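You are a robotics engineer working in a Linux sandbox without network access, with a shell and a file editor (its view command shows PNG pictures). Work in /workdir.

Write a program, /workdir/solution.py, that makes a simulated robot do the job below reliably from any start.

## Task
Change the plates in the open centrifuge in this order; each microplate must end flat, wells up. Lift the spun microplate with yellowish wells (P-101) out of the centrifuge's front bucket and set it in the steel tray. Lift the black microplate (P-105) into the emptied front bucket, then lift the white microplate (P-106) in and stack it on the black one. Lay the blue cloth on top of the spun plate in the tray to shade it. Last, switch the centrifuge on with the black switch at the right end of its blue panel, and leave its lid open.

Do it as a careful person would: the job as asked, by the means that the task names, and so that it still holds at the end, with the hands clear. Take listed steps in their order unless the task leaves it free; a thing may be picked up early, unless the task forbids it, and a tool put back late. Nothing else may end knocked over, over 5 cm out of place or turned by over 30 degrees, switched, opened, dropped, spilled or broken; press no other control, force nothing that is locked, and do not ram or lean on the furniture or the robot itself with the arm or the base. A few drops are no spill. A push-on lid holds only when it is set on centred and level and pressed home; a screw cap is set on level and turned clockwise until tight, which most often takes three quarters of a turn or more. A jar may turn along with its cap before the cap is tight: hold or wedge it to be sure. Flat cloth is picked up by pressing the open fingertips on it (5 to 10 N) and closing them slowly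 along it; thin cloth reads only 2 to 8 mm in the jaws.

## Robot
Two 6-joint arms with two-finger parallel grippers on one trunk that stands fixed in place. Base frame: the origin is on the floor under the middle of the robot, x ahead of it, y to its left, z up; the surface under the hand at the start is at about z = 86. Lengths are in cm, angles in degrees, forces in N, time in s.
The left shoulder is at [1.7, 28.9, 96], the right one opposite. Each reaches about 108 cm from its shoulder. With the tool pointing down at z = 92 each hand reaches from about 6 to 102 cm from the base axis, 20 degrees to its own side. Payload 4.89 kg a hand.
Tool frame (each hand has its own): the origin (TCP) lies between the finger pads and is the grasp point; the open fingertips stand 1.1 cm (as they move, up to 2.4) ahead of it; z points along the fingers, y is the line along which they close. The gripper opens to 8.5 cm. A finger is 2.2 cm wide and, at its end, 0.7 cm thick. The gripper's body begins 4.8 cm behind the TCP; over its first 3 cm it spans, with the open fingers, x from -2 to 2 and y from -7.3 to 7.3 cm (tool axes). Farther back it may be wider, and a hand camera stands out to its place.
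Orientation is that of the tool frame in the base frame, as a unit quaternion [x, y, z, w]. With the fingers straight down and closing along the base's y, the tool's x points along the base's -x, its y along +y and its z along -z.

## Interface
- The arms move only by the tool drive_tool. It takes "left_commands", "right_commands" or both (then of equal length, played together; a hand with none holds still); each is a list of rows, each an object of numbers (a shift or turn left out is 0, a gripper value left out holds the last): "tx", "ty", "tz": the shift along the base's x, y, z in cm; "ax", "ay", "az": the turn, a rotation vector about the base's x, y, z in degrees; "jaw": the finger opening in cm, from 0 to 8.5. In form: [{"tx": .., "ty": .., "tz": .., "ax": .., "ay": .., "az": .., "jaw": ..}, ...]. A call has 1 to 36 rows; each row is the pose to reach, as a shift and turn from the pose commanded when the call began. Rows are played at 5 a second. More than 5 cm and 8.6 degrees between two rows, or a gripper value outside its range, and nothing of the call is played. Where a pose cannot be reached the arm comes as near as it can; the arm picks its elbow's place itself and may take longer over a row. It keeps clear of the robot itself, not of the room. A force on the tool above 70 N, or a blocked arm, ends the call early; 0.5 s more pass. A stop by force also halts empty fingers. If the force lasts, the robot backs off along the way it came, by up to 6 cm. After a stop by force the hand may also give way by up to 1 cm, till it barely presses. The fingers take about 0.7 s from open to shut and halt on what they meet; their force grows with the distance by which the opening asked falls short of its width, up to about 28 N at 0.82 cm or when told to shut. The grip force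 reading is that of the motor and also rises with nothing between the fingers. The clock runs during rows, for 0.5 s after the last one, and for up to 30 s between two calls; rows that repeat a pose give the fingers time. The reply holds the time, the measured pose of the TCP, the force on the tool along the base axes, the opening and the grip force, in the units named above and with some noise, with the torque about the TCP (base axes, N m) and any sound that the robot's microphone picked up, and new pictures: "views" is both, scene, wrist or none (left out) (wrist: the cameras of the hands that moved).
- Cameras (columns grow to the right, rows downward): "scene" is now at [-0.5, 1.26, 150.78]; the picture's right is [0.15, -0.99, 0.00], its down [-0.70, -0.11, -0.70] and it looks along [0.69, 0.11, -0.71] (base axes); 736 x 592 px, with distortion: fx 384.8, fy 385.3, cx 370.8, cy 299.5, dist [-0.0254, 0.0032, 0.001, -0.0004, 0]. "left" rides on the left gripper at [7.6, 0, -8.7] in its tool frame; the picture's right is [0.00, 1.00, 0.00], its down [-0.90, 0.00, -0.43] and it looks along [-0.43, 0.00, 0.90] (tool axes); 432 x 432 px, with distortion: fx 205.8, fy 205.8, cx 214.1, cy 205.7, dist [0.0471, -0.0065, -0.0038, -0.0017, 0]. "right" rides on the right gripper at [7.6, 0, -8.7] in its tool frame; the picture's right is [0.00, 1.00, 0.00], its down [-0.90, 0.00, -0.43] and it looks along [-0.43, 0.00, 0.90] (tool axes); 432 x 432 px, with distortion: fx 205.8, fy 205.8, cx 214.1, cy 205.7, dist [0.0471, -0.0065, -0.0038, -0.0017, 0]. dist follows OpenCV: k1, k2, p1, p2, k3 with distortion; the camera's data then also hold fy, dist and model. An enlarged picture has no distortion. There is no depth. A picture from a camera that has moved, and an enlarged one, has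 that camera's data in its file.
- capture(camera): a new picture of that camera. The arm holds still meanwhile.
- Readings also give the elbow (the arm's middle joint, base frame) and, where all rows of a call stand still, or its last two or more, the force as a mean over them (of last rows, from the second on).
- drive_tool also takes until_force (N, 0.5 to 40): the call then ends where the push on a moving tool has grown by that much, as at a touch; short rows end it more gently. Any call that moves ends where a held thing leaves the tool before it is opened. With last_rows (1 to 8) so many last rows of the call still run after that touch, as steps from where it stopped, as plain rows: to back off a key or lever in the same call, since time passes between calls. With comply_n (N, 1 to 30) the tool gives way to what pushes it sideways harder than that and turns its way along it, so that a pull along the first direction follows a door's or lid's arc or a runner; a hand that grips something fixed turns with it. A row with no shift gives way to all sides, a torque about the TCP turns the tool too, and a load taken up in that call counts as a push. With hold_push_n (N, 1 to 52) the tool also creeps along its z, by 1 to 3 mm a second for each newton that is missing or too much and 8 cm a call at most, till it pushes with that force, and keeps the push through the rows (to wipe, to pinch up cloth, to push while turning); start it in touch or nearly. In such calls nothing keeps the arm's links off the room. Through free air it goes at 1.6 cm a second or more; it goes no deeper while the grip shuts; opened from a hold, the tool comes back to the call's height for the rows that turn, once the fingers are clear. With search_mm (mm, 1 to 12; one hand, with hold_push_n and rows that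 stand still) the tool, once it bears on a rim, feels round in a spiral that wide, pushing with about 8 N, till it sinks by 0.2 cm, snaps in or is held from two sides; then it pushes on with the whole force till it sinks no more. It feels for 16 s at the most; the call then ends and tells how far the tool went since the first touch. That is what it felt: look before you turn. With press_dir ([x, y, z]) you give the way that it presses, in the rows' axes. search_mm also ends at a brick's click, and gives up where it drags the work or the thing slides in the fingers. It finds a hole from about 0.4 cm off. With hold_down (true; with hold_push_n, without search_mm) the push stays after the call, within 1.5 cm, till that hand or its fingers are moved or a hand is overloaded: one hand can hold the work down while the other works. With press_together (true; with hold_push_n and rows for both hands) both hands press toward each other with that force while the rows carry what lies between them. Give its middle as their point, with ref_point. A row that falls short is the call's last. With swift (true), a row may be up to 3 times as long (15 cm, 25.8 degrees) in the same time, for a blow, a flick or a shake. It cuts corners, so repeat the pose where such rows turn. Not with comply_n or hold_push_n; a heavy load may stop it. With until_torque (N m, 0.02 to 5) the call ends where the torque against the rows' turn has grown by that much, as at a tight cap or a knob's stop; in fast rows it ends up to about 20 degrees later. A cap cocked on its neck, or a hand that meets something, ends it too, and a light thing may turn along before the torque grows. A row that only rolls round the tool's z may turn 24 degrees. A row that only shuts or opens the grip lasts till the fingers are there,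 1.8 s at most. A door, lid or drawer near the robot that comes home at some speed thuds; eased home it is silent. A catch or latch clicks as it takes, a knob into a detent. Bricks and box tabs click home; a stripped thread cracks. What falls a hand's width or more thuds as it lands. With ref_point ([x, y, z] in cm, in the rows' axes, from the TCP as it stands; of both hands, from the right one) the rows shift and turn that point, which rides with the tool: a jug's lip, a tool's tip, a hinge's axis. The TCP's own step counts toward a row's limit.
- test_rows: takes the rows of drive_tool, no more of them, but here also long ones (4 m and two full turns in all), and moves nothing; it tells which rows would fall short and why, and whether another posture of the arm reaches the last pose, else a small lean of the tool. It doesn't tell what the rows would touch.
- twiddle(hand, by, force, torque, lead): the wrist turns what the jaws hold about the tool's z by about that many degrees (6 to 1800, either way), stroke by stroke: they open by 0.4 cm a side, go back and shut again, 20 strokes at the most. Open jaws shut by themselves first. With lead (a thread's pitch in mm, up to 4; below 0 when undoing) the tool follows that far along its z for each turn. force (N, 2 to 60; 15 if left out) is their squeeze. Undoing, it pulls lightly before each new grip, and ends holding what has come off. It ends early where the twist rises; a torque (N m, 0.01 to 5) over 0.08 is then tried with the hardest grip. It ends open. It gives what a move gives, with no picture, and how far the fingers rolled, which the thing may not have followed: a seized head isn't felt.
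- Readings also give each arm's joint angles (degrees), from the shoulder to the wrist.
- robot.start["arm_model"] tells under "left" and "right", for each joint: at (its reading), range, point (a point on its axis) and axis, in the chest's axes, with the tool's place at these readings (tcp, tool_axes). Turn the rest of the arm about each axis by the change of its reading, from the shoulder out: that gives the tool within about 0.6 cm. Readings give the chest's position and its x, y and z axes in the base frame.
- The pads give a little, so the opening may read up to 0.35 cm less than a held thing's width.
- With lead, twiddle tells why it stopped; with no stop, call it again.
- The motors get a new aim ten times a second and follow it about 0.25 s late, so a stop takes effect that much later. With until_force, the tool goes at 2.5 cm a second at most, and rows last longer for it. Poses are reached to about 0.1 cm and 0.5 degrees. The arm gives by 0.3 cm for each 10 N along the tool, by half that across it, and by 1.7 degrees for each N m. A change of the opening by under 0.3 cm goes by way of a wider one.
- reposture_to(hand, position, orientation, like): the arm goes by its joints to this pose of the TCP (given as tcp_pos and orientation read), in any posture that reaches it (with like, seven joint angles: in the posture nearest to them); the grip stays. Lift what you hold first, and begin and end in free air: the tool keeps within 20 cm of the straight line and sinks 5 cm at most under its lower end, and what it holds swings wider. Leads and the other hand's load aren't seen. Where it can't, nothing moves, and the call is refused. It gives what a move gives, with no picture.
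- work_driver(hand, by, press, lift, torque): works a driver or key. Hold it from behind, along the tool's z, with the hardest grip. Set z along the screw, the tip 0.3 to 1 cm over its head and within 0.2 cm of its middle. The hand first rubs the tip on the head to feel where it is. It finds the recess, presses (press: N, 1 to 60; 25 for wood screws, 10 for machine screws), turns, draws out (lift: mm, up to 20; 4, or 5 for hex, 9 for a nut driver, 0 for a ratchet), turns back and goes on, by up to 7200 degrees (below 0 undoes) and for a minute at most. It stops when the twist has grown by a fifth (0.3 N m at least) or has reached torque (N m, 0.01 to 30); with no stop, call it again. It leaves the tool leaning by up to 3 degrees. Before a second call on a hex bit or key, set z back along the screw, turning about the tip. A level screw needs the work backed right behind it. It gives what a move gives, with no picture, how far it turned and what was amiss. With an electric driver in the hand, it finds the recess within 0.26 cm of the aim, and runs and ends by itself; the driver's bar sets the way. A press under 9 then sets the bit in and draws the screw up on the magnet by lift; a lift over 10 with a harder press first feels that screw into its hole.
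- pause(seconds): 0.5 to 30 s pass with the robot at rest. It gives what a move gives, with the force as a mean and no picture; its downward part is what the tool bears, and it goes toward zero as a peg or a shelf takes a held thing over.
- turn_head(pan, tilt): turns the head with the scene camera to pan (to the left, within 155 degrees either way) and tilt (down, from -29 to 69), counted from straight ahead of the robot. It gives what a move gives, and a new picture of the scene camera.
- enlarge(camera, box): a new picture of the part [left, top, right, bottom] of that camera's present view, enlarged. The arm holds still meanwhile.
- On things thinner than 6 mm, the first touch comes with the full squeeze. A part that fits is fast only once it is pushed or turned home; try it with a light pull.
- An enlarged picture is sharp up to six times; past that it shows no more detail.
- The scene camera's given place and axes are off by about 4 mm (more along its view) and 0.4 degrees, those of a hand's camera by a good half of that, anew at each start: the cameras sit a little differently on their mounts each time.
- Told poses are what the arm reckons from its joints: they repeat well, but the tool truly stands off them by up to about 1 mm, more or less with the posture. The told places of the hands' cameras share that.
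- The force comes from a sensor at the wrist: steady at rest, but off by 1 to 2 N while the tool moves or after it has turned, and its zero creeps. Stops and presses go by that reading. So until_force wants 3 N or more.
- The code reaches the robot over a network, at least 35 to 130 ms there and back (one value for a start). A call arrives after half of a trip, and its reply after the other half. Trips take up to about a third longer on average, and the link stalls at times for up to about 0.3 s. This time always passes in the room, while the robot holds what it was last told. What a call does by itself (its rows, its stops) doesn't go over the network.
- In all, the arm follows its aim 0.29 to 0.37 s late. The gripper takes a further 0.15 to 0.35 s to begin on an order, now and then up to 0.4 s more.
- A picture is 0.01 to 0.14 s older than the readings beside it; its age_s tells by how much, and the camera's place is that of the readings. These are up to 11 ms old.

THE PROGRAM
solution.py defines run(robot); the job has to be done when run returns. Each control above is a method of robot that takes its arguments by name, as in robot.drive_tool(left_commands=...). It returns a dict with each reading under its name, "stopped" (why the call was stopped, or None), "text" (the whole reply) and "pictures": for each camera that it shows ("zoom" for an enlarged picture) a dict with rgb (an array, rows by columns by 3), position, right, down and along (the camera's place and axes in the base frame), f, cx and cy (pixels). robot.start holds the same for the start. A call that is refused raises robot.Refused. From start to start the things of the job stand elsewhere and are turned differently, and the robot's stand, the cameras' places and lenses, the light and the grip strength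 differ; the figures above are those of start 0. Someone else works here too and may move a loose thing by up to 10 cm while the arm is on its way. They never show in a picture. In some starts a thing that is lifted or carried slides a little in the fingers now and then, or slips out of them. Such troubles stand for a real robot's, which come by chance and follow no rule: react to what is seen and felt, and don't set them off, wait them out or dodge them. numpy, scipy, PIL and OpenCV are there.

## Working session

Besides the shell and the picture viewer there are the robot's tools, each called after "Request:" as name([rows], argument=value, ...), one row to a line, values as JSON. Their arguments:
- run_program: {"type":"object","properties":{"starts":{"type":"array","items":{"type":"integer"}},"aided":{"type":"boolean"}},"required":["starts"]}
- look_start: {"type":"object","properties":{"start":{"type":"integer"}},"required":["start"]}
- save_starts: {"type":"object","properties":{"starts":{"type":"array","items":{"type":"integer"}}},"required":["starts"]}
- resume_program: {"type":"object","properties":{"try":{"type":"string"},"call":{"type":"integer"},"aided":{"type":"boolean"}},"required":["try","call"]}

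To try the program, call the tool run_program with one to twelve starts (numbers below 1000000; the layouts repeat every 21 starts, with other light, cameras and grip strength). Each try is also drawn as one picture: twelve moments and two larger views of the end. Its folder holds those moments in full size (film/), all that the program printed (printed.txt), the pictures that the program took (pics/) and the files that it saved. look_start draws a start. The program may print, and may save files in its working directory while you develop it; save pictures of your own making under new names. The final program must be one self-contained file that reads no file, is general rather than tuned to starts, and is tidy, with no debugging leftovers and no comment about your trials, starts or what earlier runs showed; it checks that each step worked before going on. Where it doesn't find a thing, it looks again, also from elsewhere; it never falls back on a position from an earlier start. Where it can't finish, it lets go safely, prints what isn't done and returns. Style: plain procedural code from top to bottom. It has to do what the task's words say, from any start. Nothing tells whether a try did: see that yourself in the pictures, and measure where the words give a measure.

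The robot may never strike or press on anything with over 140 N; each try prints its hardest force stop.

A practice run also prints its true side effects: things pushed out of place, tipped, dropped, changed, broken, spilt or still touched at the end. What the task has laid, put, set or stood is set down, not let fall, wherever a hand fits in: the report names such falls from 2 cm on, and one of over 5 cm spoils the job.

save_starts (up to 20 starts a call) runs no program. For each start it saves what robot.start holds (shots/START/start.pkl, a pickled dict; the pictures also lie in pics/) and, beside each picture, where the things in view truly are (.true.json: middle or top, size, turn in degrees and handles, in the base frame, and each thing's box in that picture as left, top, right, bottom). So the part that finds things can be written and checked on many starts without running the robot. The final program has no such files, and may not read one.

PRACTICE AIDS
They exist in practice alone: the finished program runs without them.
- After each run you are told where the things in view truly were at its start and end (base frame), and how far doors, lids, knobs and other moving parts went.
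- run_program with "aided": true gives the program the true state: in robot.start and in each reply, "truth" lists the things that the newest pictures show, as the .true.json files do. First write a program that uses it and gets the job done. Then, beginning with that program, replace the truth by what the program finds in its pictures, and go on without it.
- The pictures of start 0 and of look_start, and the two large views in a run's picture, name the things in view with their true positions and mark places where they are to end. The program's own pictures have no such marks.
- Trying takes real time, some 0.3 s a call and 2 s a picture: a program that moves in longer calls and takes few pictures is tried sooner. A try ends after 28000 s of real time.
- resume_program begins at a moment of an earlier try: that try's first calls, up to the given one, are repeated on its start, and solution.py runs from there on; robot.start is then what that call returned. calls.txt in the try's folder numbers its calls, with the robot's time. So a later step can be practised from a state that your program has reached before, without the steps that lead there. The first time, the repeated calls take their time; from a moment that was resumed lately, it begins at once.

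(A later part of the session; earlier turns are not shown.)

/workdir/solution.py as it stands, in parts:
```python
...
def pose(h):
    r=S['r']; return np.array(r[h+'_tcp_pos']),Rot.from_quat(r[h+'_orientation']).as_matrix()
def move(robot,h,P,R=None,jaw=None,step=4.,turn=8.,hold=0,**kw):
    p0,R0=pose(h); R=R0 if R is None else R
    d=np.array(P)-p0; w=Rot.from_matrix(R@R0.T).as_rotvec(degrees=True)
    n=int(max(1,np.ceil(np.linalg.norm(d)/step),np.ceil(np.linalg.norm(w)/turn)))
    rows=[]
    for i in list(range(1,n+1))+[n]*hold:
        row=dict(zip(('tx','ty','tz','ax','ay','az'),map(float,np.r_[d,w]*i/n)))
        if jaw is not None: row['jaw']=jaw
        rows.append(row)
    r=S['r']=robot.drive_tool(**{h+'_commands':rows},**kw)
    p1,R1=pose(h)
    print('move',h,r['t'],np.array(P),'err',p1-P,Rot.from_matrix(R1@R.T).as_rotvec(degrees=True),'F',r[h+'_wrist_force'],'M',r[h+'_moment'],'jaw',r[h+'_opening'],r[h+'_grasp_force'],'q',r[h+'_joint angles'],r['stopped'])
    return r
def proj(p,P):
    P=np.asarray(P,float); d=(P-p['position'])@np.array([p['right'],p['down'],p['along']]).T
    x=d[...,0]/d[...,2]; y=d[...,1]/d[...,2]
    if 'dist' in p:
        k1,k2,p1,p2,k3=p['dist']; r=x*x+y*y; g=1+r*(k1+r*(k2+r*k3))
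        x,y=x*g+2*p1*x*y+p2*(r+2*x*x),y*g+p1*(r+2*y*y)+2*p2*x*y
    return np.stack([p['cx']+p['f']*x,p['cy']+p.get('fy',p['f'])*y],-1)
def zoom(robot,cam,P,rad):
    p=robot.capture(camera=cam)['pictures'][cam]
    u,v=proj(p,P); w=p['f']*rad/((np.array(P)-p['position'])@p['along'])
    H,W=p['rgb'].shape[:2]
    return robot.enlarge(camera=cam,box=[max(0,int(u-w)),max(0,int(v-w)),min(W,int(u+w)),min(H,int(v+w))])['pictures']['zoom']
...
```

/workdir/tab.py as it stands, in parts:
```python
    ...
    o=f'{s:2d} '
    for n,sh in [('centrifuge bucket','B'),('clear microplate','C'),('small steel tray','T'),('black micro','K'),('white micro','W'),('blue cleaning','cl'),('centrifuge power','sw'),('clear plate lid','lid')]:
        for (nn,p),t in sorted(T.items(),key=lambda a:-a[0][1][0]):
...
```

View /workdir/v/m.png

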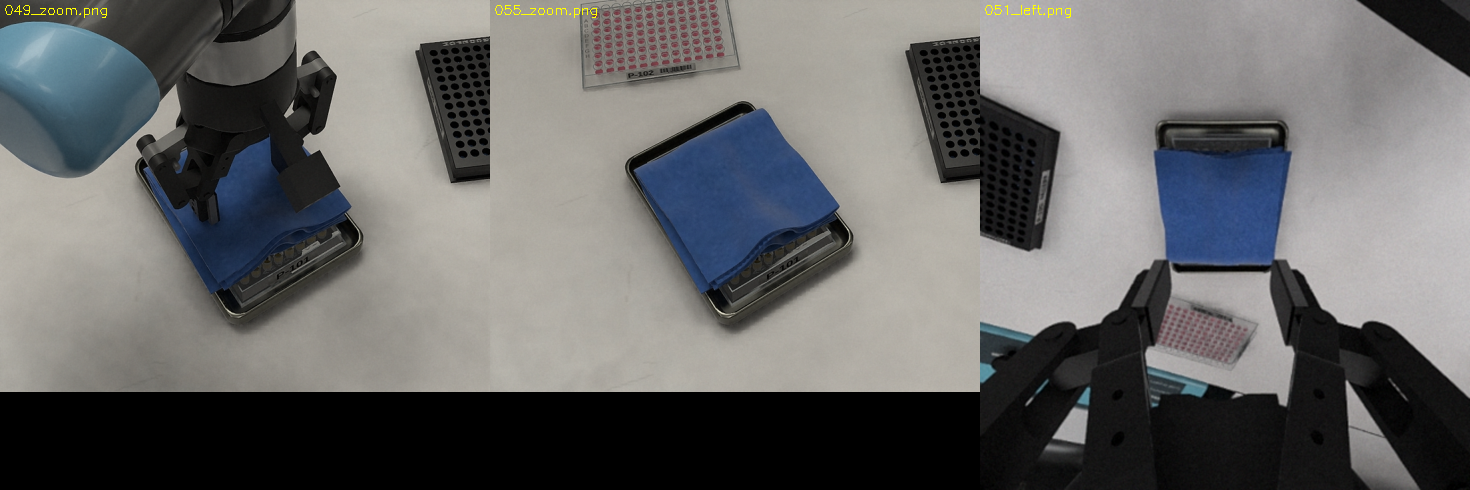

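```bash
cd /workdir; cat > collect.py <<'E'
import numpy as np, cv2, pickle, builtins
from scipy.spatial.transform import Rotation as Rot
np.set_printoptions(precision=2,suppress=True,linewidth=160)
def print(*a):
    with open('log.txt','a') as f: builtins.print(*a,file=f)
DOWN=np.diag([-1.,1,-1]); U=np.array([0,0,1.])
def ori(yaw,lean=0,roll=0): return Rot.from_euler('z',yaw,degrees=True).as_matrix()@Rot.from_euler('y',-lean,degrees=True).as_matrix()@DOWN@Rot.from_euler('z',roll,degrees=True).as_matrix()
S={'n':0,'T':{}}
def pose(h):
    r=S['r']; return np.array(r[h+'_tcp_pos']),Rot.from_quat(r[h+'_orientation']).as_matrix()
def upd(r):
    T=r['truth']['things'] if isinstance(r['truth'],dict) else r['truth']
    for t in T:
        n=t['name']
        if n=='clear microplate' and 50<t['centre'][0]<65 and abs(t['yaw']+88)<3: continue
        S['T'][n]=t
def move(robot,h,P,R=None,jaw=None,step=4.,turn=8.,hold=0,**kw):
    p0,R0=S[h]; R=R0 if R is None else R; P=np.array(P,float)
    d=P-p0; w=Rot.from_matrix(R@R0.T).as_rotvec(degrees=True)
    n=int(max(1,np.ceil(np.linalg.norm(d)/step),np.ceil(np.linalg.norm(w)/turn)))
    rows=[]
    for i in list(range(1,n+1))+[n]*hold:
        row=dict(zip(('tx','ty','tz','ax','ay','az'),map(float,np.r_[d,w]*i/n)))
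        if jaw is not None: row['jaw']=jaw
        rows.append(row)
    r=S['r']=robot.drive_tool(**{h+'_commands':rows},**kw)
    p1,R1=pose(h)
    S[h]=(P,R) if not r['stopped'] else (p0+d*((p1-p0)@d)/(d@d+1e-9),R if np.linalg.norm(w)<.5 else R1)
    print('move',h[0],r['t'],P,'err',p1-P,Rot.from_matrix(R1@R.T).as_rotvec(degrees=True),'F',r[h+'_wrist_force'],'M',r[h+'_moment'],'jaw',r[h+'_opening'],r[h+'_grasp_force'],r['stopped'],[(k,v) for k,v in r.items() if 'sound' in k or 'heard' in k])
    return r
def proj(p,P):
    P=np.asarray(P,float); d=(P-p['position'])@np.array([p['right'],p['down'],p['along']]).T
    return np.stack([p['cx']+p['f']*d[...,0]/d[...,2],p['cy']+p['f']*d[...,1]/d[...,2]],-1)
def keep(tag,r,key):
    upd(r); p=dict(r['pictures'][key]); p['truth']=dict(S['T']); p['tool']=pose('right'); p['jaw']=S['r']['right_opening']
    S['n']+=1; pickle.dump(p,open(f"d{S['n']:02d}_{tag}.pkl",'wb')); return p
def cap(robot,cam,tag): return keep(tag,robot.capture(camera=cam),cam)
def zoom(robot,cam,P,rad,tag):
    if cam=='scene': p=S['scene']
    else:
        p=dict(robot.start['pictures'][cam]); t,R=pose(cam)
        p.update(position=t+R@[7.57,0,-8.66],right=R@[0,1,0],down=R@[-.9025,0,-.4307],along=R@[-.4307,0,.9025])
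    u,v=proj(p,P); w=p['f']*rad/((np.array(P)-p['position'])@p['along'])
    H,W=p['rgb'].shape[:2]
    return keep(tag,robot.enlarge(camera=cam,box=[max(0,int(u-w)),max(0,int(v-w*H/W)),min(W,int(u+w)),min(H,int(v+w*H/W))]),'zoom')
def grip(c,zb,yaw,lean,roll,back=1.2):
    a=np.radians(yaw); l=np.radians(lean)
    return np.array([c[0]-back*np.cos(a),c[1]-back*np.sin(a),zb+0.42+1.2*np.cos(l)+1.1*np.sin(l)]),ori(yaw,lean,roll)
def wrap(y): return (y+90)%180-90
def run(robot):
    S['r']=robot.start; upd(robot.start); T=S['T']
    for h in ('left','right'): S[h]=(pose(h)[0],DOWN)
    move(robot,'left',(35,35,115),ori(0)); move(robot,'right',(40,-55,112),ori(0))
    S['scene']=keep('overview',robot.turn_head(pan=-12,tilt=47),'scene')
    B=np.array(T['centrifuge bucket B']['top'])
    lean,roll=(20,0) if B[0]<105 else (39,-180)
    zoom(robot,'scene',B+[-55,5,5],42,'bench'); zoom(robot,'scene',B+[-18,0,3],32,'centrifuge')
    h='right'
    W=np.array(T['white microplate']['centre'])
    for yaw,ln,z in ((0,-15,14),(90,0,12),(0,0,12),(-90,0,12),(0,20,12)):
        move(robot,h,W+[0,0,z],ori(yaw,ln),hold=2); zoom(robot,h,W,9,'calib')
    sw=np.array(T['centrifuge power switch']['pivot'])
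    move(robot,h,sw+[0,5,12],ori(0,0),hold=2); cap(robot,h,'switch')
    t=T['small steel tray']; move(robot,h,np.array(t['centre'])+12*U,ori(wrap(t['yaw']+90),-15),hold=2); zoom(robot,h,t['centre'],11,'tray')
    move(robot,h,(60,-20,100),ori(0,lean,roll*.5))
    move(robot,h,(80,B[1],100),ori(0,lean,roll))
    def state(name,tag):
        t=T[name]; p,R=pose(h); print('   ',tag,name,t['centre'],t['yaw'],t['tilt'],'in tool',R.T@(np.array(t['centre'])-p))
    def pick(name):
        tag=name[:5]
        for k in range(3):
            t=T[name]; c=np.array(t['centre']); P,R=grip(c,c[2]-.7,wrap(t['yaw']),lean,roll)
            move(robot,h,[P[0]-2,P[1],max(96,P[2]+11)],R,jaw=8.5,hold=2); zoom(robot,h,c+U,10,tag+'_high'); state(name,'high')
            if np.linalg.norm(T[name]['centre']-c)>.2: continue
            move(robot,h,P+6*U,R,hold=2); zoom(robot,h,c+U,9,tag+'_mid'); state(name,'mid')
            if np.linalg.norm(T[name]['centre']-c)>.2: continue
            move(robot,h,P+2.2*U,R,hold=2); cap(robot,h,tag+'_low'); state(name,'low')
            if np.linalg.norm(T[name]['centre']-c)<.2: break
        move(robot,h,P,R,step=.5,until_force=5)
        move(robot,h,S[h][0],R,jaw=0,hold=2)
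        r=move(robot,h,[P[0],P[1],89.3 if c[0]>90 else 91.3],R,step=1,hold=2)
        zoom(robot,h,pose(h)[0],8,tag+'_lifted'); state(name,'lifted')
        if c[0]>90 and r['right_opening']>7: r=move(robot,h,[P[0]-15,P[1],91.3],R,step=2)
        return r['right_opening']>7
    def put(name,where,zb):
        tag=name[:5]
        def goal():
            t=T[where]; return grip(t.get('centre',t.get('top')),zb,wrap(t['yaw']+90),lean,roll)
        P,R=goal()
        if P[0]>90: 
            if move(robot,h,[P[0]-15,P[1],91.3],R,step=3)['stopped']: return False
        else: zoom(robot,'scene',T[where]['centre'],16,'tray_scene')
        for k in range(2):
            P,R=goal()
            if move(robot,h,[P[0],P[1],89.3 if P[0]>90 else 91.3],R,step=3,hold=2)['stopped']: return False
            zoom(robot,h,pose(h)[0],8,tag+'_held'); cap(robot,h,tag+'_over'); state(name,'over')
            if np.linalg.norm(goal()[0]-P)<.2: break
        if P[0]<90: zoom(robot,'scene',T[where]['centre'],16,'tray_scene_over')
        t=T[where]; d=np.array(t.get('centre',t.get('top')))-T[name]['centre']; d[2]=0
        if np.linalg.norm(d)>.25: P=P+d; move(robot,h,S[h][0]+d,R)
        r=move(robot,h,P-.6*U,R,step=.4,until_force=4)
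        if pose(h)[0][2]>P[2]+.25: r=move(robot,h,P-.6*U,R,step=.2,until_force=5)
        print('    contact dz',pose(h)[0][2]-P[2])
        p=S[h][0]
        move(robot,h,p,None,jaw=8.5,hold=2)
        move(robot,h,p+4*U,R,step=1)
        move(robot,h,[p[0]-2,p[1],max(96,p[2]+11)],R,hold=2)
        zoom(robot,h,[P[0]+1,P[1],zb+1.5],10,tag+'_placed'); state(name,'placed')
        return True
    for name,where,zb in (('clear microplate','small steel tray',86.4),('black microplate','centrifuge bucket B',81.2),('white microplate','centrifuge bucket B',82.63)):
        for k in range(2):
            if pick(name) and put(name,where,zb): break
            print('LOST',S['r']['text']); S['r']=robot.pause(seconds=1); cap(robot,h,name[:5]+'_lost'); state(name,'lost')
            move(robot,h,S[h][0]+[-3,0,7],jaw=8.5,hold=2); cap(robot,h,name[:5]+'_lost'); cap(robot,'scene','lost_scene'); state(name,'lost')
            if T[name]['tilt']>8 or T[name]['centre'][2]<81: return
E
cp collect.py solution.py
```

```text
(no output)
```

Request:
run_program(starts=[2,3,4,5,6,7,21,42], aided=true)

```text
start 2: the program ran to its end; ended at 113 s after 80 calls; force stops 0; side effects: none; picture: runs/009_start2/film.png
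truly, at the start (base frame, cm): clear microplate middle [102.5, -25.0, 81.9], turned 0.0 degrees; small steel tray middle [39.9, -7.0, 86.7], turned -90.0 degrees; black microplate middle [46.8, -25.2, 86.7], turned -115.0 degrees; centrifuge bucket B top [102.7, -25.0, 81.2], turned -90.0 degrees; white microplate middle [55.5, -40.6, 86.7], turned -90.0 degrees; blue cleaning cloth middle [37.9, 11.1, 86.3], its own corners [[32.6, 16.6, 86.1], [32.4, 16.1, 86.3], [32.6, 16.0, 86.5], [33.0, 16.5, 86.6]], 28% lying open; centrifuge power switch middle [71.5, -47.5, 86.6], turned to -18.0 degrees (shut -18.0, open 18.0); centrifuge stop key middle [72.4, -42.8, 85.8], slid to -0.0 (shut 0.0, open 0.3); centrifuge start key middle [72.4, -38.5, 85.8], slid to -0.0 (shut 0.0, open 0.3); rotor turn key middle [72.4, -34.0, 85.8], slid to -0.0 (shut 0.0, open 0.3); hatch key middle [72.4, -30.0, 85.8], slid to -0.0 (shut 0.0, open 0.3); centrifuge speed dial middle [71.4, -24.2, 86.9], turned to 0.0 degrees (shut -60.0, open 60.0); clear plate lid middle [55.5, -69.0, 86.5], turned -87.0 degrees; clear microplate middle [58.4, -1.0, 86.7], turned -88.0 degrees; blue tube cap middle [40.0, 41.0, 97.1], turned -90.0 degrees
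truly, at the end (base frame, cm): clear microplate middle [40.0, -7.0, 87.1], turned 0.0 degrees; small steel tray middle [39.9, -7.0, 86.7], turned -90.0 degrees; black microplate middle [102.8, -25.0, 81.9], turned -180.0 degrees; centrifuge bucket B top [102.7, -25.0, 81.2], turned -90.0 degrees; white microplate middle [102.8, -25.0, 83.4], turned 0.0 degrees; blue cleaning cloth middle [37.9, 11.1, 86.3], its own corners [[32.6, 16.6, 86.1], [32.4, 16.1, 86.3], [32.6, 16.0, 86.5], [33.0, 16.5, 86.6]], 28% lying open; centrifuge power switch middle [71.5, -47.5, 86.6], turned to -18.0 degrees (shut -18.0, open 18.0); blue tube cap middle [40.0, 41.0, 97.1], turned -90.0 degrees; centrifuge rotor middle [118.5, -25.0, 80.2], turned to -0.0 degrees (shut 0.0, open 360.0); sample tube middle [40.0, 41.0, 91.7], turned -90.0 degrees; hatch key middle [72.4, -30.0, 85.8], slid to -0.0 (shut 0.0, open 0.3); centrifuge speed dial middle [71.4, -24.2, 86.9], turned to 0.0 degrees (shut -60.0, open 60.0); rotor turn key middle [72.4, -34.0, 85.8], slid to -0.0 (shut 0.0, open 0.3); centrifuge start key middle [72.4, -38.5, 85.8], slid to -0.0 (shut 0.0, open 0.3); lid release lever middle [72.1, -7.2, 86.6], turned to 18.0 degrees (shut -18.0, open 18.0); centrifuge stop key middle [72.4, -42.8, 85.8], slid to -0.0 (shut 0.0, open 0.3)
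truly, parts that move: centrifuge power switch turns from -18 (shut) to 18 (open) degrees: -18 at the start, -18 to -18 on the way, -18 at the end; centrifuge stop key slides from 0 (shut) to 3 (open) mm: -0 at the start, -0 to -0 on the way, -0 at the end; centrifuge start key slides from 0 (shut) to 3 (open) mm: -0 at the start, -0 to -0 on the way, -0 at the end; rotor turn key slides from 0 (shut) to 3 (open) mm: -0 at the start, -0 to -0 on the way, -0 at the end; hatch key slides from 0 (shut) to 3 (open) mm: -0 at the start, -0 to -0 on the way, -0 at the end; centrifuge speed dial turns from -60 (shut) to 60 (open) degrees: 0 at the start, 0 to 0 on the way, 0 at the end; lid lock bolt slides from 0 (shut) to 24 (open) mm: -0 at the start, -0 to -0 on the way, -0 at the end; lid release lever turns from -18 (shut) to 18 (open) degrees: 18 at the start, 18 to 18 on the way, 18 at the end

start 3: the program ran to its end; ended at 115 s after 80 calls; force stops 0; side effects: none; picture: runs/009_start3/film.png
truly, at the start (base frame, cm): clear microplate middle [102.5, -20.0, 81.9], turned 0.0 degrees; small steel tray middle [40.5, -1.9, 86.7], turned 162.0 degrees; black microplate middle [46.5, -17.5, 86.7], turned 0.0 degrees; centrifuge bucket B top [102.7, -20.0, 81.2], turned -90.0 degrees; white microplate middle [54.4, -43.5, 86.7], turned -14.0 degrees; blue cleaning cloth middle [37.9, 16.1, 86.3], its own corners [[32.6, 21.6, 86.1], [32.4, 21.1, 86.3], [32.6, 21.0, 86.5], [33.0, 21.5, 86.6]], 28% lying open; centrifuge power switch middle [71.5, -42.5, 86.6], turned to -18.0 degrees (shut -18.0, open 18.0); centrifuge stop key middle [72.4, -37.8, 85.8], slid to -0.0 (shut 0.0, open 0.3); centrifuge start key middle [72.4, -33.5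, 85.8], slid to -0.0 (shut 0.0, open 0.3); clear plate lid middle [55.5, -64.0, 86.5], turned -87.0 degrees; rotor turn key middle [72.4, -29.0, 85.8], slid to -0.0 (shut 0.0, open 0.3); clear microplate middle [57.8, 4.0, 86.7], turned -88.0 degrees; hatch key middle [72.4, -25.0, 85.8], slid to -0.0 (shut 0.0, open 0.3); centrifuge speed dial middle [71.4, -19.2, 86.9], turned to 0.0 degrees (shut -60.0, open 60.0); blue tube cap middle [40.0, 46.0, 97.1], turned -90.0 degrees; lid release lever middle [72.1, -2.2, 86.6], turned to 18.0 degrees (shut -18.0, open 18.0)
truly, at the end (base frame, cm): clear microplate middle [40.5, -1.9, 87.1], turned 72.0 degrees; small steel tray middle [40.5, -1.9, 86.7], turned 162.0 degrees; black microplate middle [102.7, -20.0, 81.9], turned 0.0 degrees; centrifuge bucket B top [102.7, -20.0, 81.2], turned -90.0 degrees; white microplate middle [102.7, -20.0, 83.4], turned 0.0 degrees; blue cleaning cloth middle [37.9, 16.1, 86.3], its own corners [[32.6, 21.6, 86.1], [32.4, 21.1, 86.3], [32.6, 21.0, 86.5], [33.0, 21.5, 86.6]], 28% lying open; centrifuge power switch middle [71.5, -42.5, 86.6], turned to -18.0 degrees (shut -18.0, open 18.0); blue tube cap middle [40.0, 46.0, 97.1], turned -90.0 degrees; centrifuge rotor middle [118.5, -20.0, 80.2], turned to -0.0 degrees (shut 0.0, open 360.0); sample tube middle [40.0, 46.0, 91.7], turned -90.0 degrees; hatch key middle [72.4, -25.0, 85.8], slid to -0.0 (shut 0.0, open 0.3); centrifuge speed dial middle [71.4, -19.2, 86.9], turned to 0.0 degrees (shut -60.0, open 60.0); rotor turn key middle [72.4, -29.0, 85.8], slid to -0.0 (shut 0.0, open 0.3); centrifuge start key middle [72.4, -33.5, 85.8], slid to -0.0 (shut 0.0, open 0.3); centrifuge stop key middle [72.4, -37.8, 85.8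], slid to -0.0 (shut 0.0, open 0.3); lid release lever middle [72.1, -2.2, 86.6], turned to 18.0 degrees (shut -18.0, open 18.0)
truly, parts that move: centrifuge power switch turns from -18 (shut) to 18 (open) degrees: -18 at the start, -18 to -18 on the way, -18 at the end; centrifuge stop key slides from 0 (shut) to 3 (open) mm: -0 at the start, -0 to -0 on the way, -0 at the end; centrifuge start key slides from 0 (shut) to 3 (open) mm: -0 at the start, -0 to -0 on the way, -0 at the end; rotor turn key slides from 0 (shut) to 3 (open) mm: -0 at the start, -0 to -0 on the way, -0 at the end; hatch key slides from 0 (shut) to 3 (open) mm: -0 at the start, -0 to -0 on the way, -0 at the end; centrifuge speed dial turns from -60 (shut) to 60 (open) degrees: 0 at the start, 0 to 0 on the way, 0 at the end; lid release lever turns from -18 (shut) to 18 (open) degrees: 18 at the start, 18 to 18 on the way, 18 at the end; lid lock bolt slides from 0 (shut) to 24 (open) mm: -0 at the start, -0 to -0 on the way, -0 at the end

start 4: the program ran to its end; ended at 112 s after 81 calls; force stops 0; side effects: none; picture: runs/009_start4/film.png
truly, at the start (base frame, cm): clear microplate middle [102.5, -25.0, 81.9], turned 0.0 degrees; small steel tray middle [37.8, -4.4, 86.7], turned 78.0 degrees; black microplate middle [43.4, -22.5, 86.7], turned 0.0 degrees; centrifuge bucket B top [102.7, -25.0, 81.2], turned -90.0 degrees; white microplate middle [51.5, -39.6, 86.7], turned -73.0 degrees; blue cleaning cloth middle [37.9, 11.1, 86.3], its own corners [[32.6, 16.6, 86.1], [32.4, 16.1, 86.3], [32.6, 16.0, 86.5], [33.0, 16.5, 86.6]], 28% lying open; centrifuge power switch middle [71.5, -47.5, 86.6], turned to -18.0 degrees (shut -18.0, open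 18.0); clear microplate middle [54.7, -1.0, 86.7], turned -88.0 degrees; lid release lever middle [72.1, -7.2, 86.6], turned to 18.0 degrees (shut -18.0, open 18.0); blue tube cap middle [40.0, 41.0, 97.1], turned -90.0 degrees; reader power switch middle [82.0, 31.4, 111.3], turned to 18.0 degrees (shut -18.0, open 18.0); clear plate lid middle [55.5, -69.0, 86.5], turned -87.0 degrees
truly, at the end (base frame, cm): clear microplate middle [37.9, -4.4, 87.1], turned -12.0 degrees; small steel tray middle [37.8, -4.4, 86.7], turned 78.0 degrees; black microplate middle [102.7, -25.0, 81.9], turned 0.0 degrees; centrifuge bucket B top [102.7, -25.0, 81.2], turned -90.0 degrees; white microplate middle [102.8, -24.9, 83.4], turned -1.0 degrees; blue cleaning cloth middle [37.9, 11.1, 86.3], its own corners [[32.6, 16.6, 86.1], [32.4, 16.1, 86.3], [32.6, 16.0, 86.5], [33.0, 16.5, 86.6]], 28% lying open; centrifuge power switch middle [71.5, -47.5, 86.6], turned to -18.0 degrees (shut -18.0, open 18.0); blue tube cap middle [40.0, 41.0, 97.1], turned -90.0 degrees; sample tube middle [40.0, 41.0, 91.7], turned -90.0 degrees; centrifuge rotor middle [118.5, -25.0, 80.2], turned to -0.0 degrees (shut 0.0, open 360.0); hatch key middle [72.4, -30.0, 85.8], slid to -0.0 (shut 0.0, open 0.3); centrifuge speed dial middle [71.4, -24.2, 86.9], turned to 0.0 degrees (shut -60.0, open 60.0); rotor turn key middle [72.4, -34.0, 85.8], slid to -0.0 (shut 0.0, open 0.3); centrifuge start key middle [72.4, -38.5, 85.8], slid to -0.0 (shut 0.0, open 0.3); lid release lever middle [72.1, -7.2, 86.6], turned to 18.0 degrees (shut -18.0, open 18.0); centrifuge stop key middle [72.4, -42.8, 85.8], slid to -0.0 (shut 0.0, open 0.3)
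truly, parts that move: centrifuge power switch turns from -18 (shut) to 18 (open) degrees: -18 at the start, -18 to -18 on the way, -18 at the end; lid release lever turns from -18 (shut) to 18 (open) degrees: 18 at the start, 18 to 18 on the way, 18 at the end; reader power switch turns from -18 (shut) to 18 (open) degrees: 18 at the start, 18 to 18 on the way, 18 at the end; centrifuge stop key slides from 0 (shut) to 3 (open) mm: -0 at the start, -0 to -0 on the way, -0 at the end; centrifuge start key slides from 0 (shut) to 3 (open) mm: -0 at the start, -0 to -0 on the way, -0 at the end; rotor turn key slides from 0 (shut) to 3 (open) mm: -0 at the start, -0 to -0 on the way, -0 at the end; hatch key slides from 0 (shut) to 3 (open) mm: -0 at the start, -0 to -0 on the way, -0 at the end; centrifuge speed dial turns from -60 (shut) to 60 (open) degrees: 0 at the start, 0 to 0 on the way, 0 at the end

start 5: the program ran to its end; ended at 108 s after 80 calls; force stops 0; side effects: none; picture: runs/009_start5/film.png
truly, at the start (base frame, cm): clear microplate middle [102.5, -20.0, 81.9], turned 0.0 degrees; small steel tray middle [39.7, -2.0, 86.7], turned -90.0 degrees; black microplate middle [45.8, -18.4, 86.7], turned -58.0 degrees; centrifuge bucket B top [102.7, -20.0, 81.2], turned -90.0 degrees; white microplate middle [54.7, -42.0, 86.7], turned 0.0 degrees; blue cleaning cloth middle [37.9, 16.1, 86.3], its own corners [[32.6, 21.6, 86.1], [32.4, 21.1, 86.3], [32.6, 21.0, 86.5], [33.0, 21.5, 86.6]], 28% lying open; centrifuge power switch middle [71.5, -42.5, 86.6], turned to -18.0 degrees (shut -18.0, open 18.0); clear microplate middle [58.2, 4.0, 86.7], turned -88.0 degrees; rotor turn key middle [72.4, -29.0, 85.8], slid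 to -0.0 (shut 0.0, open 0.3); centrifuge speed dial middle [71.4, -19.2, 86.9], turned to 0.0 degrees (shut -60.0, open 60.0); centrifuge start key middle [72.4, -33.5, 85.8], slid to -0.0 (shut 0.0, open 0.3); hatch key middle [72.4, -25.0, 85.8], slid to -0.0 (shut 0.0, open 0.3); centrifuge stop key middle [72.4, -37.8, 85.8], slid to -0.0 (shut 0.0, open 0.3); lid release lever middle [72.1, -2.2, 86.6], turned to 18.0 degrees (shut -18.0, open 18.0)
truly, at the end (base frame, cm): clear microplate middle [39.7, -2.0, 87.1], turned 0.0 degrees; small steel tray middle [39.7, -2.0, 86.7], turned -90.0 degrees; black microplate middle [102.8, -19.9, 81.9], turned 1.0 degrees; centrifuge bucket B top [102.7, -20.0, 81.2], turned -90.0 degrees; white microplate middle [102.7, -20.0, 83.4], turned 0.0 degrees; blue cleaning cloth middle [37.9, 16.1, 86.3], its own corners [[32.6, 21.6, 86.1], [32.4, 21.1, 86.3], [32.6, 21.0, 86.5], [33.0, 21.5, 86.6]], 28% lying open; centrifuge power switch middle [71.5, -42.5, 86.6], turned to -18.0 degrees (shut -18.0, open 18.0); blue tube cap middle [40.0, 46.0, 97.1], turned -90.0 degrees; centrifuge rotor middle [118.5, -20.0, 80.2], turned to -0.0 degrees (shut 0.0, open 360.0); sample tube middle [40.0, 46.0, 91.7], turned -90.0 degrees; hatch key middle [72.4, -25.0, 85.8], slid to -0.0 (shut 0.0, open 0.3); centrifuge speed dial middle [71.4, -19.2, 86.9], turned to 0.0 degrees (shut -60.0, open 60.0); rotor turn key middle [72.4, -29.0, 85.8], slid to -0.0 (shut 0.0, open 0.3); centrifuge start key middle [72.4, -33.5, 85.8], slid to -0.0 (shut 0.0, open 0.3); lid release lever middle [72.1, -2.2, 86.6], turned to 18.0 degrees (shut -18.0, open 18.0); centrifuge stop key middle [72.4, -37.8, 85.8], slid to -0.0 (shut 0.0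, open 0.3)
truly, parts that move: centrifuge power switch turns from -18 (shut) to 18 (open) degrees: -18 at the start, -18 to -18 on the way, -18 at the end; rotor turn key slides from 0 (shut) to 3 (open) mm: -0 at the start, -0 to -0 on the way, -0 at the end; centrifuge speed dial turns from -60 (shut) to 60 (open) degrees: 0 at the start, 0 to 0 on the way, 0 at the end; centrifuge start key slides from 0 (shut) to 3 (open) mm: -0 at the start, -0 to -0 on the way, -0 at the end; hatch key slides from 0 (shut) to 3 (open) mm: -0 at the start, -0 to -0 on the way, -0 at the end; centrifuge stop key slides from 0 (shut) to 3 (open) mm: -0 at the start, -0 to -0 on the way, -0 at the end; lid release lever turns from -18 (shut) to 18 (open) degrees: 18 at the start, 18 to 18 on the way, 18 at the end; shaker speed dial turns from -60 (shut) to 60 (open) degrees: -0 at the start, -0 to -0 on the way, -0 at the end

start 6: the program ran to its end; ended at 109 s after 81 calls; force stops 0; side effects: none; picture: runs/009_start6/film.png
truly, at the start (base frame, cm): clear microplate middle [102.5, -20.0, 81.9], turned 0.0 degrees; small steel tray middle [39.8, -2.0, 86.7], turned -90.0 degrees; black microplate middle [45.6, -17.9, 86.7], turned 94.0 degrees; centrifuge bucket B top [102.7, -20.0, 81.2], turned -90.0 degrees; white microplate middle [54.8, -42.0, 86.7], turned 0.0 degrees; blue cleaning cloth middle [37.9, 16.1, 86.3], its own corners [[32.6, 21.6, 86.1], [32.4, 21.1, 86.3], [32.6, 21.0, 86.5], [33.0, 21.5, 86.6]], 28% lying open; centrifuge power switch middle [71.5, -42.5, 86.6], turned to -18.0 degrees (shut -18.0, open 18.0); clear microplate middle [58.3, 4.0, 86.7], turned -88.0 degrees; centrifuge stop key middle [72.4, -37.8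, 85.8], slid to -0.0 (shut 0.0, open 0.3); clear plate lid middle [55.5, -64.0, 86.5], turned -87.0 degrees; centrifuge start key middle [72.4, -33.5, 85.8], slid to -0.0 (shut 0.0, open 0.3); rotor turn key middle [72.4, -29.0, 85.8], slid to -0.0 (shut 0.0, open 0.3); blue tube cap middle [40.0, 46.0, 97.1], turned -90.0 degrees; lid release lever middle [72.1, -2.2, 86.6], turned to 18.0 degrees (shut -18.0, open 18.0); hatch key middle [72.4, -25.0, 85.8], slid to -0.0 (shut 0.0, open 0.3); centrifuge speed dial middle [71.4, -19.2, 86.9], turned to 0.0 degrees (shut -60.0, open 60.0)
truly, at the end (base frame, cm): clear microplate middle [39.8, -2.0, 87.1], turned 0.0 degrees; small steel tray middle [39.8, -2.0, 86.7], turned -90.0 degrees; black microplate middle [102.7, -19.9, 81.9], turned 180.0 degrees; centrifuge bucket B top [102.7, -20.0, 81.2], turned -90.0 degrees; white microplate middle [102.6, -19.9, 83.4], turned 0.0 degrees; blue cleaning cloth middle [37.9, 16.1, 86.3], its own corners [[32.6, 21.6, 86.1], [32.4, 21.1, 86.3], [32.6, 21.0, 86.5], [33.0, 21.5, 86.6]], 28% lying open; centrifuge power switch middle [71.5, -42.5, 86.6], turned to -18.0 degrees (shut -18.0, open 18.0); blue tube cap middle [40.0, 46.0, 97.1], turned -90.0 degrees; centrifuge rotor middle [118.5, -20.0, 80.2], turned to -0.0 degrees (shut 0.0, open 360.0); sample tube middle [40.0, 46.0, 91.7], turned -90.0 degrees; hatch key middle [72.4, -25.0, 85.8], slid to -0.0 (shut 0.0, open 0.3); centrifuge speed dial middle [71.4, -19.2, 86.9], turned to 0.0 degrees (shut -60.0, open 60.0); rotor turn key middle [72.4, -29.0, 85.8], slid to -0.0 (shut 0.0, open 0.3); centrifuge start key middle [72.4, -33.5, 85.8], slid to -0.0 (shut 0.0, open 0.3); lid release lever middle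 [72.1, -2.2, 86.6], turned to 18.0 degrees (shut -18.0, open 18.0); centrifuge stop key middle [72.4, -37.8, 85.8], slid to -0.0 (shut 0.0, open 0.3)
truly, parts that move: centrifuge power switch turns from -18 (shut) to 18 (open) degrees: -18 at the start, -18 to -18 on the way, -18 at the end; centrifuge stop key slides from 0 (shut) to 3 (open) mm: -0 at the start, -0 to -0 on the way, -0 at the end; centrifuge start key slides from 0 (shut) to 3 (open) mm: -0 at the start, -0 to -0 on the way, -0 at the end; rotor turn key slides from 0 (shut) to 3 (open) mm: -0 at the start, -0 to -0 on the way, -0 at the end; lid release lever turns from -18 (shut) to 18 (open) degrees: 18 at the start, 18 to 18 on the way, 18 at the end; hatch key slides from 0 (shut) to 3 (open) mm: -0 at the start, -0 to -0 on the way, -0 at the end; centrifuge speed dial turns from -60 (shut) to 60 (open) degrees: 0 at the start, 0 to 0 on the way, 0 at the end; lid lock bolt slides from 0 (shut) to 24 (open) mm: -0 at the start, -0 to -0 on the way, -0 at the end

start 7: the program ran to its end; ended at 118 s after 80 calls; force stops 0; side effects: none; picture: runs/009_start7/film.png
truly, at the start (base frame, cm): clear microplate middle [102.5, -20.0, 81.9], turned 0.0 degrees; small steel tray middle [38.2, 0.2, 86.7], turned 88.0 degrees; black microplate middle [45.7, -21.4, 86.7], turned -93.0 degrees; centrifuge bucket B top [102.7, -20.0, 81.2], turned -90.0 degrees; white microplate middle [54.2, -36.6, 86.7], turned 31.0 degrees; blue cleaning cloth middle [37.9, 16.1, 86.3], its own corners [[32.6, 21.6, 86.1], [32.4, 21.1, 86.3], [32.6, 21.0, 86.5], [33.0, 21.5, 86.6]], 28% lying open; centrifuge power switch middle [71.5, -42.5, 86.6], turned to -18.0 degrees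 (shut -18.0, open 18.0); clear microplate middle [58.4, 4.0, 86.7], turned -88.0 degrees; centrifuge stop key middle [72.4, -37.8, 85.8], slid to -0.0 (shut 0.0, open 0.3); centrifuge start key middle [72.4, -33.5, 85.8], slid to -0.0 (shut 0.0, open 0.3); rotor turn key middle [72.4, -29.0, 85.8], slid to -0.0 (shut 0.0, open 0.3); hatch key middle [72.4, -25.0, 85.8], slid to -0.0 (shut 0.0, open 0.3); centrifuge speed dial middle [71.4, -19.2, 86.9], turned to 0.0 degrees (shut -60.0, open 60.0); lid release lever middle [72.1, -2.2, 86.6], turned to 18.0 degrees (shut -18.0, open 18.0); clear plate lid middle [55.5, -64.0, 86.5], turned -87.0 degrees; blue tube cap middle [40.0, 46.0, 97.1], turned -90.0 degrees
truly, at the end (base frame, cm): clear microplate middle [38.2, 0.2, 87.1], turned -2.0 degrees; small steel tray middle [38.2, 0.2, 86.7], turned 88.0 degrees; black microplate middle [102.6, -20.0, 81.9], turned 180.0 degrees; centrifuge bucket B top [102.7, -20.0, 81.2], turned -90.0 degrees; white microplate middle [102.7, -19.9, 83.4], turned 0.0 degrees; blue cleaning cloth middle [37.9, 16.1, 86.3], its own corners [[32.6, 21.6, 86.1], [32.4, 21.1, 86.3], [32.6, 21.0, 86.5], [33.0, 21.5, 86.6]], 28% lying open; blue tube cap middle [40.0, 46.0, 97.1], turned -90.0 degrees; centrifuge rotor middle [118.5, -20.0, 80.2], turned to -0.0 degrees (shut 0.0, open 360.0); sample tube middle [40.0, 46.0, 91.7], turned -90.0 degrees; hatch key middle [72.4, -25.0, 85.8], slid to -0.0 (shut 0.0, open 0.3); centrifuge speed dial middle [71.4, -19.2, 86.9], turned to 0.0 degrees (shut -60.0, open 60.0); rotor turn key middle [72.4, -29.0, 85.8], slid to -0.0 (shut 0.0, open 0.3); centrifuge start key middle [72.4, -33.5, 85.8], slid to -0.0 (shut 0.0, open 0.3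); lid release lever middle [72.1, -2.2, 86.6], turned to 18.0 degrees (shut -18.0, open 18.0); centrifuge stop key middle [72.4, -37.8, 85.8], slid to -0.0 (shut 0.0, open 0.3); white plate cover middle [110.0, -63.0, 87.9], turned -90.0 degrees
truly, parts that move: centrifuge power switch turns from -18 (shut) to 18 (open) degrees: -18 at the start, -18 to -18 on the way, -18 at the end; centrifuge stop key slides from 0 (shut) to 3 (open) mm: -0 at the start, -0 to -0 on the way, -0 at the end; centrifuge start key slides from 0 (shut) to 3 (open) mm: -0 at the start, -0 to -0 on the way, -0 at the end; rotor turn key slides from 0 (shut) to 3 (open) mm: -0 at the start, -0 to -0 on the way, -0 at the end; hatch key slides from 0 (shut) to 3 (open) mm: -0 at the start, -0 to -0 on the way, -0 at the end; centrifuge speed dial turns from -60 (shut) to 60 (open) degrees: 0 at the start, 0 to 0 on the way, 0 at the end; lid release lever turns from -18 (shut) to 18 (open) degrees: 18 at the start, 18 to 18 on the way, 18 at the end; shaker speed dial turns from -60 (shut) to 60 (open) degrees: -0 at the start, -0 to -0 on the way, -0 at the end

start 21: the program ran to its end; ended at 111 s after 80 calls; force stops 0; side effects: none; picture: runs/009_start21/film.png
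truly, at the start (base frame, cm): clear microplate middle [107.5, -15.0, 81.9], turned 0.0 degrees; small steel tray middle [44.7, 2.5, 86.7], turned 97.0 degrees; black microplate middle [50.3, -15.3, 86.7], turned -14.0 degrees; centrifuge bucket B top [107.7, -15.0, 81.2], turned -90.0 degrees; white microplate middle [57.0, -33.1, 86.7], turned 111.0 degrees; blue cleaning cloth middle [42.9, 21.1, 86.3], its own corners [[37.6, 26.6, 86.1], [37.4, 26.1, 86.3], [37.6, 26.0, 86.5], [38.0, 26.5, 86.6]], 28% lying open; centrifuge power switch middle [76.5, -37.5, 86.6], turned to -18.0 degrees (shut -18.0, open 18.0); clear microplate middle [60.1, 9.0, 86.7], turned -88.0 degrees; lid release lever middle [77.1, 2.8, 86.6], turned to 18.0 degrees (shut -18.0, open 18.0); blue tube cap middle [45.0, 51.0, 97.1], turned -90.0 degrees; sample tube middle [45.0, 51.0, 91.7], turned -90.0 degrees
truly, at the end (base frame, cm): clear microplate middle [44.8, 2.5, 87.1], turned 7.0 degrees; small steel tray middle [44.7, 2.5, 86.7], turned 97.0 degrees; black microplate middle [107.7, -14.9, 81.9], turned 0.0 degrees; centrifuge bucket B top [107.7, -15.0, 81.2], turned -90.0 degrees; white microplate middle [107.8, -15.0, 83.4], turned 179.0 degrees; blue cleaning cloth middle [42.9, 21.1, 86.3], its own corners [[37.6, 26.6, 86.1], [37.4, 26.1, 86.3], [37.6, 26.0, 86.5], [38.0, 26.5, 86.6]], 28% lying open; centrifuge rotor middle [123.5, -15.0, 80.2], turned to -0.0 degrees (shut 0.0, open 360.0); blue tube cap middle [45.0, 51.0, 97.1], turned -90.0 degrees; hatch key middle [77.4, -20.0, 85.8], slid to -0.0 (shut 0.0, open 0.3); centrifuge speed dial middle [76.4, -14.2, 86.9], turned to 0.0 degrees (shut -60.0, open 60.0); sample tube middle [45.0, 51.0, 91.7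], turned -90.0 degrees; rotor turn key middle [77.4, -24.0, 85.8], slid to -0.0 (shut 0.0, open 0.3); centrifuge start key middle [77.4, -28.5, 85.8], slid to -0.0 (shut 0.0, open 0.3); lid release lever middle [77.1, 2.8, 86.6], turned to 18.0 degrees (shut -18.0, open 18.0); centrifuge stop key middle [77.4, -32.8, 85.8], slid to -0.0 (shut 0.0, open 0.3); white plate cover middle [115.0, -58.0, 87.9], turned -90.0 degrees
truly, parts that move: centrifuge power switch turns from -18 (shut) to 18 (open) degrees: -18 at the start, -18 to -18 on the way, -18 at the end; lid release lever turns from -18 (shut) to 18 (open) degrees: 18 at the start, 18 to 18 on the way, 18 at the end; shaker speed dial turns from -60 (shut) to 60 (open) degrees: -0 at the start, -0 to -0 on the way, -0 at the end; centrifuge stop key slides from 0 (shut) to 3 (open) mm: -0 at the start, -0 to -0 on the way, -0 at the end; centrifuge start key slides from 0 (shut) to 3 (open) mm: -0 at the start, -0 to -0 on the way, -0 at the end; rotor turn key slides from 0 (shut) to 3 (open) mm: -0 at the start, -0 to -0 on the way, -0 at the end; hatch key slides from 0 (shut) to 3 (open) mm: -0 at the start, -0 to -0 on the way, -0 at the end; centrifuge speed dial turns from -60 (shut) to 60 (open) degrees: 0 at the start, 0 to 0 on the way, 0 at the end

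start 42: the program ran to its end; ended at 144 s after 113 calls; force stops 0; side effects: none; picture: runs/009_start42/film.png
truly, at the start (base frame, cm): clear microplate middle [107.5, -15.0, 81.9], turned 0.0 degrees; small steel tray middle [44.7, 2.5, 86.7], turned 97.0 degrees; black microplate middle [50.3, -15.3, 86.7], turned -14.0 degrees; centrifuge bucket B top [107.7, -15.0, 81.2], turned -90.0 degrees; white microplate middle [57.0, -33.1, 86.7], turned 111.0 degrees; blue cleaning cloth middle [42.9, 21.1, 86.3], its own corners [[37.6, 26.6, 86.1], [37.4, 26.1, 86.3], [37.6, 26.0, 86.5], [38.0, 26.5, 86.6]], 28% lying open; centrifuge power switch middle [76.5, -37.5, 86.6], turned to -18.0 degrees (shut -18.0, open 18.0); clear microplate middle [60.1, 9.0, 86.7], turned -88.0 degrees; centrifuge stop key middle [77.4, -32.8, 85.8], slid to -0.0 (shut 0.0, open 0.3); centrifuge start key middle [77.4, -28.5, 85.8], slid to -0.0 (shut 0.0, open 0.3); clear plate lid middle [60.5, -59.0, 86.5], turned -87.0 degrees; rotor turn key middle [77.4, -24.0, 85.8], slid to -0.0 (shut 0.0, open 0.3); hatch key middle [77.4, -20.0, 85.8], slid to -0.0 (shut 0.0, open 0.3); centrifuge speed dial middle [76.4, -14.2, 86.9], turned to 0.0 degrees (shut -60.0, open 60.0); blue tube cap middle [45.0, 51.0, 97.1], turned -90.0 degrees
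truly, at the end (base frame, cm): clear microplate middle [44.8, 2.5, 87.1], turned 7.0 degrees; small steel tray middle [44.7, 2.5, 86.7], turned 97.0 degrees; black microplate middle [107.7, -15.0, 81.9], turned 0.0 degrees; centrifuge bucket B top [107.7, -15.0, 81.2], turned -90.0 degrees; white microplate middle [107.6, -15.1, 83.4], turned -180.0 degrees; blue cleaning cloth middle [42.9, 21.1, 86.3], its own corners [[37.6, 26.6, 86.1], [37.4, 26.1, 86.3], [37.6, 26.0, 86.5], [38.0, 26.5, 86.6]], 28% lying open; centrifuge power switch middle [76.5, -37.5, 86.6], turned to -18.0 degrees (shut -18.0, open 18.0); centrifuge rotor middle [123.5, -15.0, 80.2], turned to -0.0 degrees (shut 0.0, open 360.0); blue tube cap middle [45.0, 51.0, 97.1], turned -90.0 degrees; hatch key middle [77.4, -20.0, 85.8], slid to -0.0 (shut 0.0, open 0.3); centrifuge speed dial middle [76.4, -14.2, 86.9], turned to 0.0 degrees (shut -60.0, open 60.0); sample tube middle [45.0, 51.0, 91.7], turned -90.0 degrees; rotor turn key middle [77.4, -24.0, 85.8], slid to -0.0 (shut 0.0, open 0.3); centrifuge start key middle [77.4, -28.5, 85.8], slid to -0.0 (shut 0.0, open 0.3); centrifuge stop key middle [77.4, -32.8, 85.8], slid to -0.0 (shut 0.0, open 0.3); lid release lever middle [77.1, 2.8, 86.6], turned to 18.0 degrees (shut -18.0, open 18.0)
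truly, parts that move: centrifuge power switch turns from -18 (shut) to 18 (open) degrees: -18 at the start, -18 to -18 on the way, -18 at the end; centrifuge stop key slides from 0 (shut) to 3 (open) mm: -0 at the start, -0 to -0 on the way, -0 at the end; centrifuge start key slides from 0 (shut) to 3 (open) mm: -0 at the start, -0 to -0 on the way, -0 at the end; rotor turn key slides from 0 (shut) to 3 (open) mm: -0 at the start, -0 to -0 on the way, -0 at the end; hatch key slides from 0 (shut) to 3 (open) mm: -0 at the start, -0 to -0 on the way, -0 at the end; centrifuge speed dial turns from -60 (shut) to 60 (open) degrees: 0 at the start, 0 to 0 on the way, 0 at the end; shaker speed dial turns from -60 (shut) to 60 (open) degrees: -0 at the start, -0 to -0 on the way, -0 at the end; lid lock bolt slides from 0 (shut) to 24 (open) mm: -0 at the start, -0 to -0 on the way, -0 at the end
```

```bash
cd /workdir; for s in 2 3 4 5 6 7 21 42; do echo "== $s"; grep -h 'lifted\|over \|contact' runs/009_start$s/log.txt | sed 's/microplate \[[^]]*\]//; s/in tool//; s/  */ /g; s/\(dz -\?[0-9]\.[0-9][0-9]\)[0-9]*/\1/' | tr '\n' ';' | sed 's/lifted//g; s/contact//g'; echo; done; grep -n -B4 -A1 'LOST' runs/009_start42/log.txt | sed 's/  */ /g' | cut -c1-330; grep 'lost' runs/009_start42/log.txt;  grep -h stopped runs/009_start[46]/log.txt | sed 's/  */ /g' | cut -c1-150 | head -3
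```

```text
== 2
  clear 0.0 0 [-0.71 0. 1.58]; over clear 0.0 0 [-0.7 0.03 1.55];  dz 0.02;  black -115.0 0 [-0.7 -0.01 1.6 ]; over black -180.0 0 [-0.67 0.02 1.58];  dz 0.05;  white -90.0 0 [-0.69 0. 1.55]; over white 0.0 0 [-0.8 -0.02 1.58];  dz 0.04;
== 3
  clear 0.0 0 [-0.74 -0.04 1.6 ]; over clear 72.0 0 [-0.73 -0.03 1.53];  dz 0.02;  black 0.0 0 [-0.74 -0.02 1.55]; over black 0.0 0 [-0.75 0. 1.53];  dz -0.02;  white -14.0 0 [-0.69 0.03 1.53]; over white 0.0 0 [-0.75 0.03 1.56];  dz 0.02;
== 4
  clear 0.0 0 [-0.74 -0.03 1.63]; over clear -12.0 0 [-0.74 0.05 1.66];  dz 0.05;  black 0.0 0 [-0.74 0.04 1.6 ]; over black 0.0 0 [-0.73 0.02 1.58];  dz 0.08;  white -73.0 0 [-0.71 0.01 1.57]; over white 0.0 7 [-0.5 -0. 2.17];  dz 0.98;
== 5
  clear 0.0 0 [-0.72 -0.02 1.54]; over clear 0.0 0 [-0.76 -0.01 1.55];  dz 0.00;  black -58.0 0 [-0.76 0.01 1.56]; over black 1.0 0 [-0.87 0.04 1.56];  dz 0.02;  white 0.0 0 [-0.74 0.05 1.53]; over white 0.0 0 [-0.7 -0.02 1.53];  dz 0.04;
== 6
  clear 0.0 0 [-0.76 0.1 1.62]; over clear 0.0 0 [-0.8 0.07 1.56];  dz -0.04;  black 94.0 4 [-0.5 0.05 2.04]; over black -180.0 4 [-0.48 0.11 2.02];  dz 0.75;  white 0.0 0 [-0.74 0.01 1.55]; over white 0.0 0 [-0.59 0.14 1.59];  dz 0.14;
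== 7
  clear 0.0 0 [-0.7 0.04 1.54]; over clear -2.0 0 [-0.7 0.01 1.54];  dz 0.00;  black -93.0 0 [-0.69 0. 1.52]; over black 180.0 0 [-0.64 0. 1.5 ];  dz 0.00;  white 31.0 0 [-0.74 -0.05 1.54]; over white 0.0 0 [-0.76 0.06 1.52];  dz -0.00;
== 21
  clear 0.0 0 [ 0.13 -0.1 1.81]; over clear 7.0 0 [0.11 0.02 1.78];  dz 0.04;  black -14.0 1 [ 0.08 -0.01 1.81]; over black 0.0 0 [ 0.11 -0.02 1.77];  dz 0.07;  white 111.0 0 [ 0.11 -0.02 1.76]; over white 179.0 0 [ 0.15 -0. 1.88];  dz 0.02;
== 42
  clear 0.0 0 [ 0.13 -0.02 1.88];  clear 4.0 0 [0.02 0.04 1.87]; over clear 7.0 0 [0.05 0.02 1.92];  dz 0.10;  black -14.0 0 [0.1 0.03 1.76]; over black 0.0 0 [0.03 0.02 1.85];  dz 0.06;  white 111.0 0 [0.03 0.03 1.89];  white 112.0 0 [ 0.05 -0. 1.92]; over white -180.0 0 [-0. 0.02 1.86];  dz 0.15;
20-move r 46.1 [106.3 -15. 89.3] err [ 0.01 -0.03 -0.02] [ 0.03 -0.15 0.25] F [0.0, -0.7, -0.8] M [0.1, -0.02, 0.07] jaw 8.0 41.7 None []
21- lifted clear microplate [107.6, -15.0, 87.9] 0.0 0 in tool [ 0.13 -0.02 1.88]
22-move r 48.5 [ 91.3 -15. 91.3] err [ 0. -0.06 -0.02] [ 0.03 -0.15 0.25] F [0.3, -0.1, -0.3] M [0.04, 0.04, 0.03] jaw 8.0 41.6 None []
23-move r 52.7 [43.51 2.35 91.3 ] err [ 2.47 -0.89 0.05] [-0.19 -0.1 -0.26] F [0.1, -0.2, 0.2] M [0.05, 0.04, 0.0] jaw 0.0 15.9 stopped in row 18 (right hand): the held thing left the tool; the commanded pose is now the measured one []
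24:LOST t: 52.7
25-left_tcp_pos: [34.97, 34.97, 114.98]
--
93-move r 113.0 [ 56.57 -31.98 88.04] err [0. 0.04 0.09] [-0.03 -0.13 -0.13] F [-0.2, 0.0, -0.1] M [0.0, -0.02, 0.01] jaw 8.0 41.9 None []
94-move r 114.9 [ 56.57 -31.98 91.3 ] err [0.02 0.02 0.05] [-0.03 -0.13 -0.13] F [-0.3, 0.0, -0.4] M [0.01, -0.04, 0.0] jaw 8.0 41.2 None []
95- lifted white microplate [57.0, -33.1, 89.9] 111.0 0 in tool [0.03 0.03 1.89]
96-move r 116.8 [ 91.5 -15. 91.3] err [-22.43 -10.82 0.07] [ -0.29 0.09 -44.63] F [0.0, 0.9, 0.4] M [-0.07, 0.05, -0.08] jaw 0.0 32.4 stopped in row 7 (right hand): the held thing left the tool; the commanded pose is now the measured one []
97:LOST t: 116.8
98-left_tcp_pos: [34.99, 35.0, 115.01]
    lost clear microplate [59.6, -3.0, 86.7] 4.0 0 in tool [ 7.09  6.05 11.81]
    lost clear microplate [59.6, -3.0, 86.7] 4.0 0 in tool [ 4.91  6.31 19.18]
    lost white microplate [57.8, -32.7, 86.7] 112.0 0 in tool [-5.46 12.66  1.65]
    lost white microplate [57.8, -32.7, 86.7] 112.0 0 in tool [-8.21 10.51  8.44]
move r 53.8 [36.63 -4.15 87.72] err [0.03 0. 0.66] [ 0.2 -0.04 0.27] F [-0.4, -0.4, 0.5] M [0.09, -0.1, 0.03] jaw 8.0 42.7 stopped in row 9 (right han
move r 79.7 [101.5 -25. 82.52] err [ 0. -0.03 0.69] [ 0.13 0.08 -0.09] F [0.5, -0.5, 0.7] M [0.09, 0.08, 0.02] jaw 8.0 42.3 stopped in row 17 (right h
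move r 106.0 [101.5 -25. 83.95] err [-0.04 0.01 1.95] [ 0.15 -0.04 -0.21] F [-0.4, -0.4, 0.6] M [0.01, -0.08, 0.05] jaw 8.0 42.5 stopped in row 11 (ri
```

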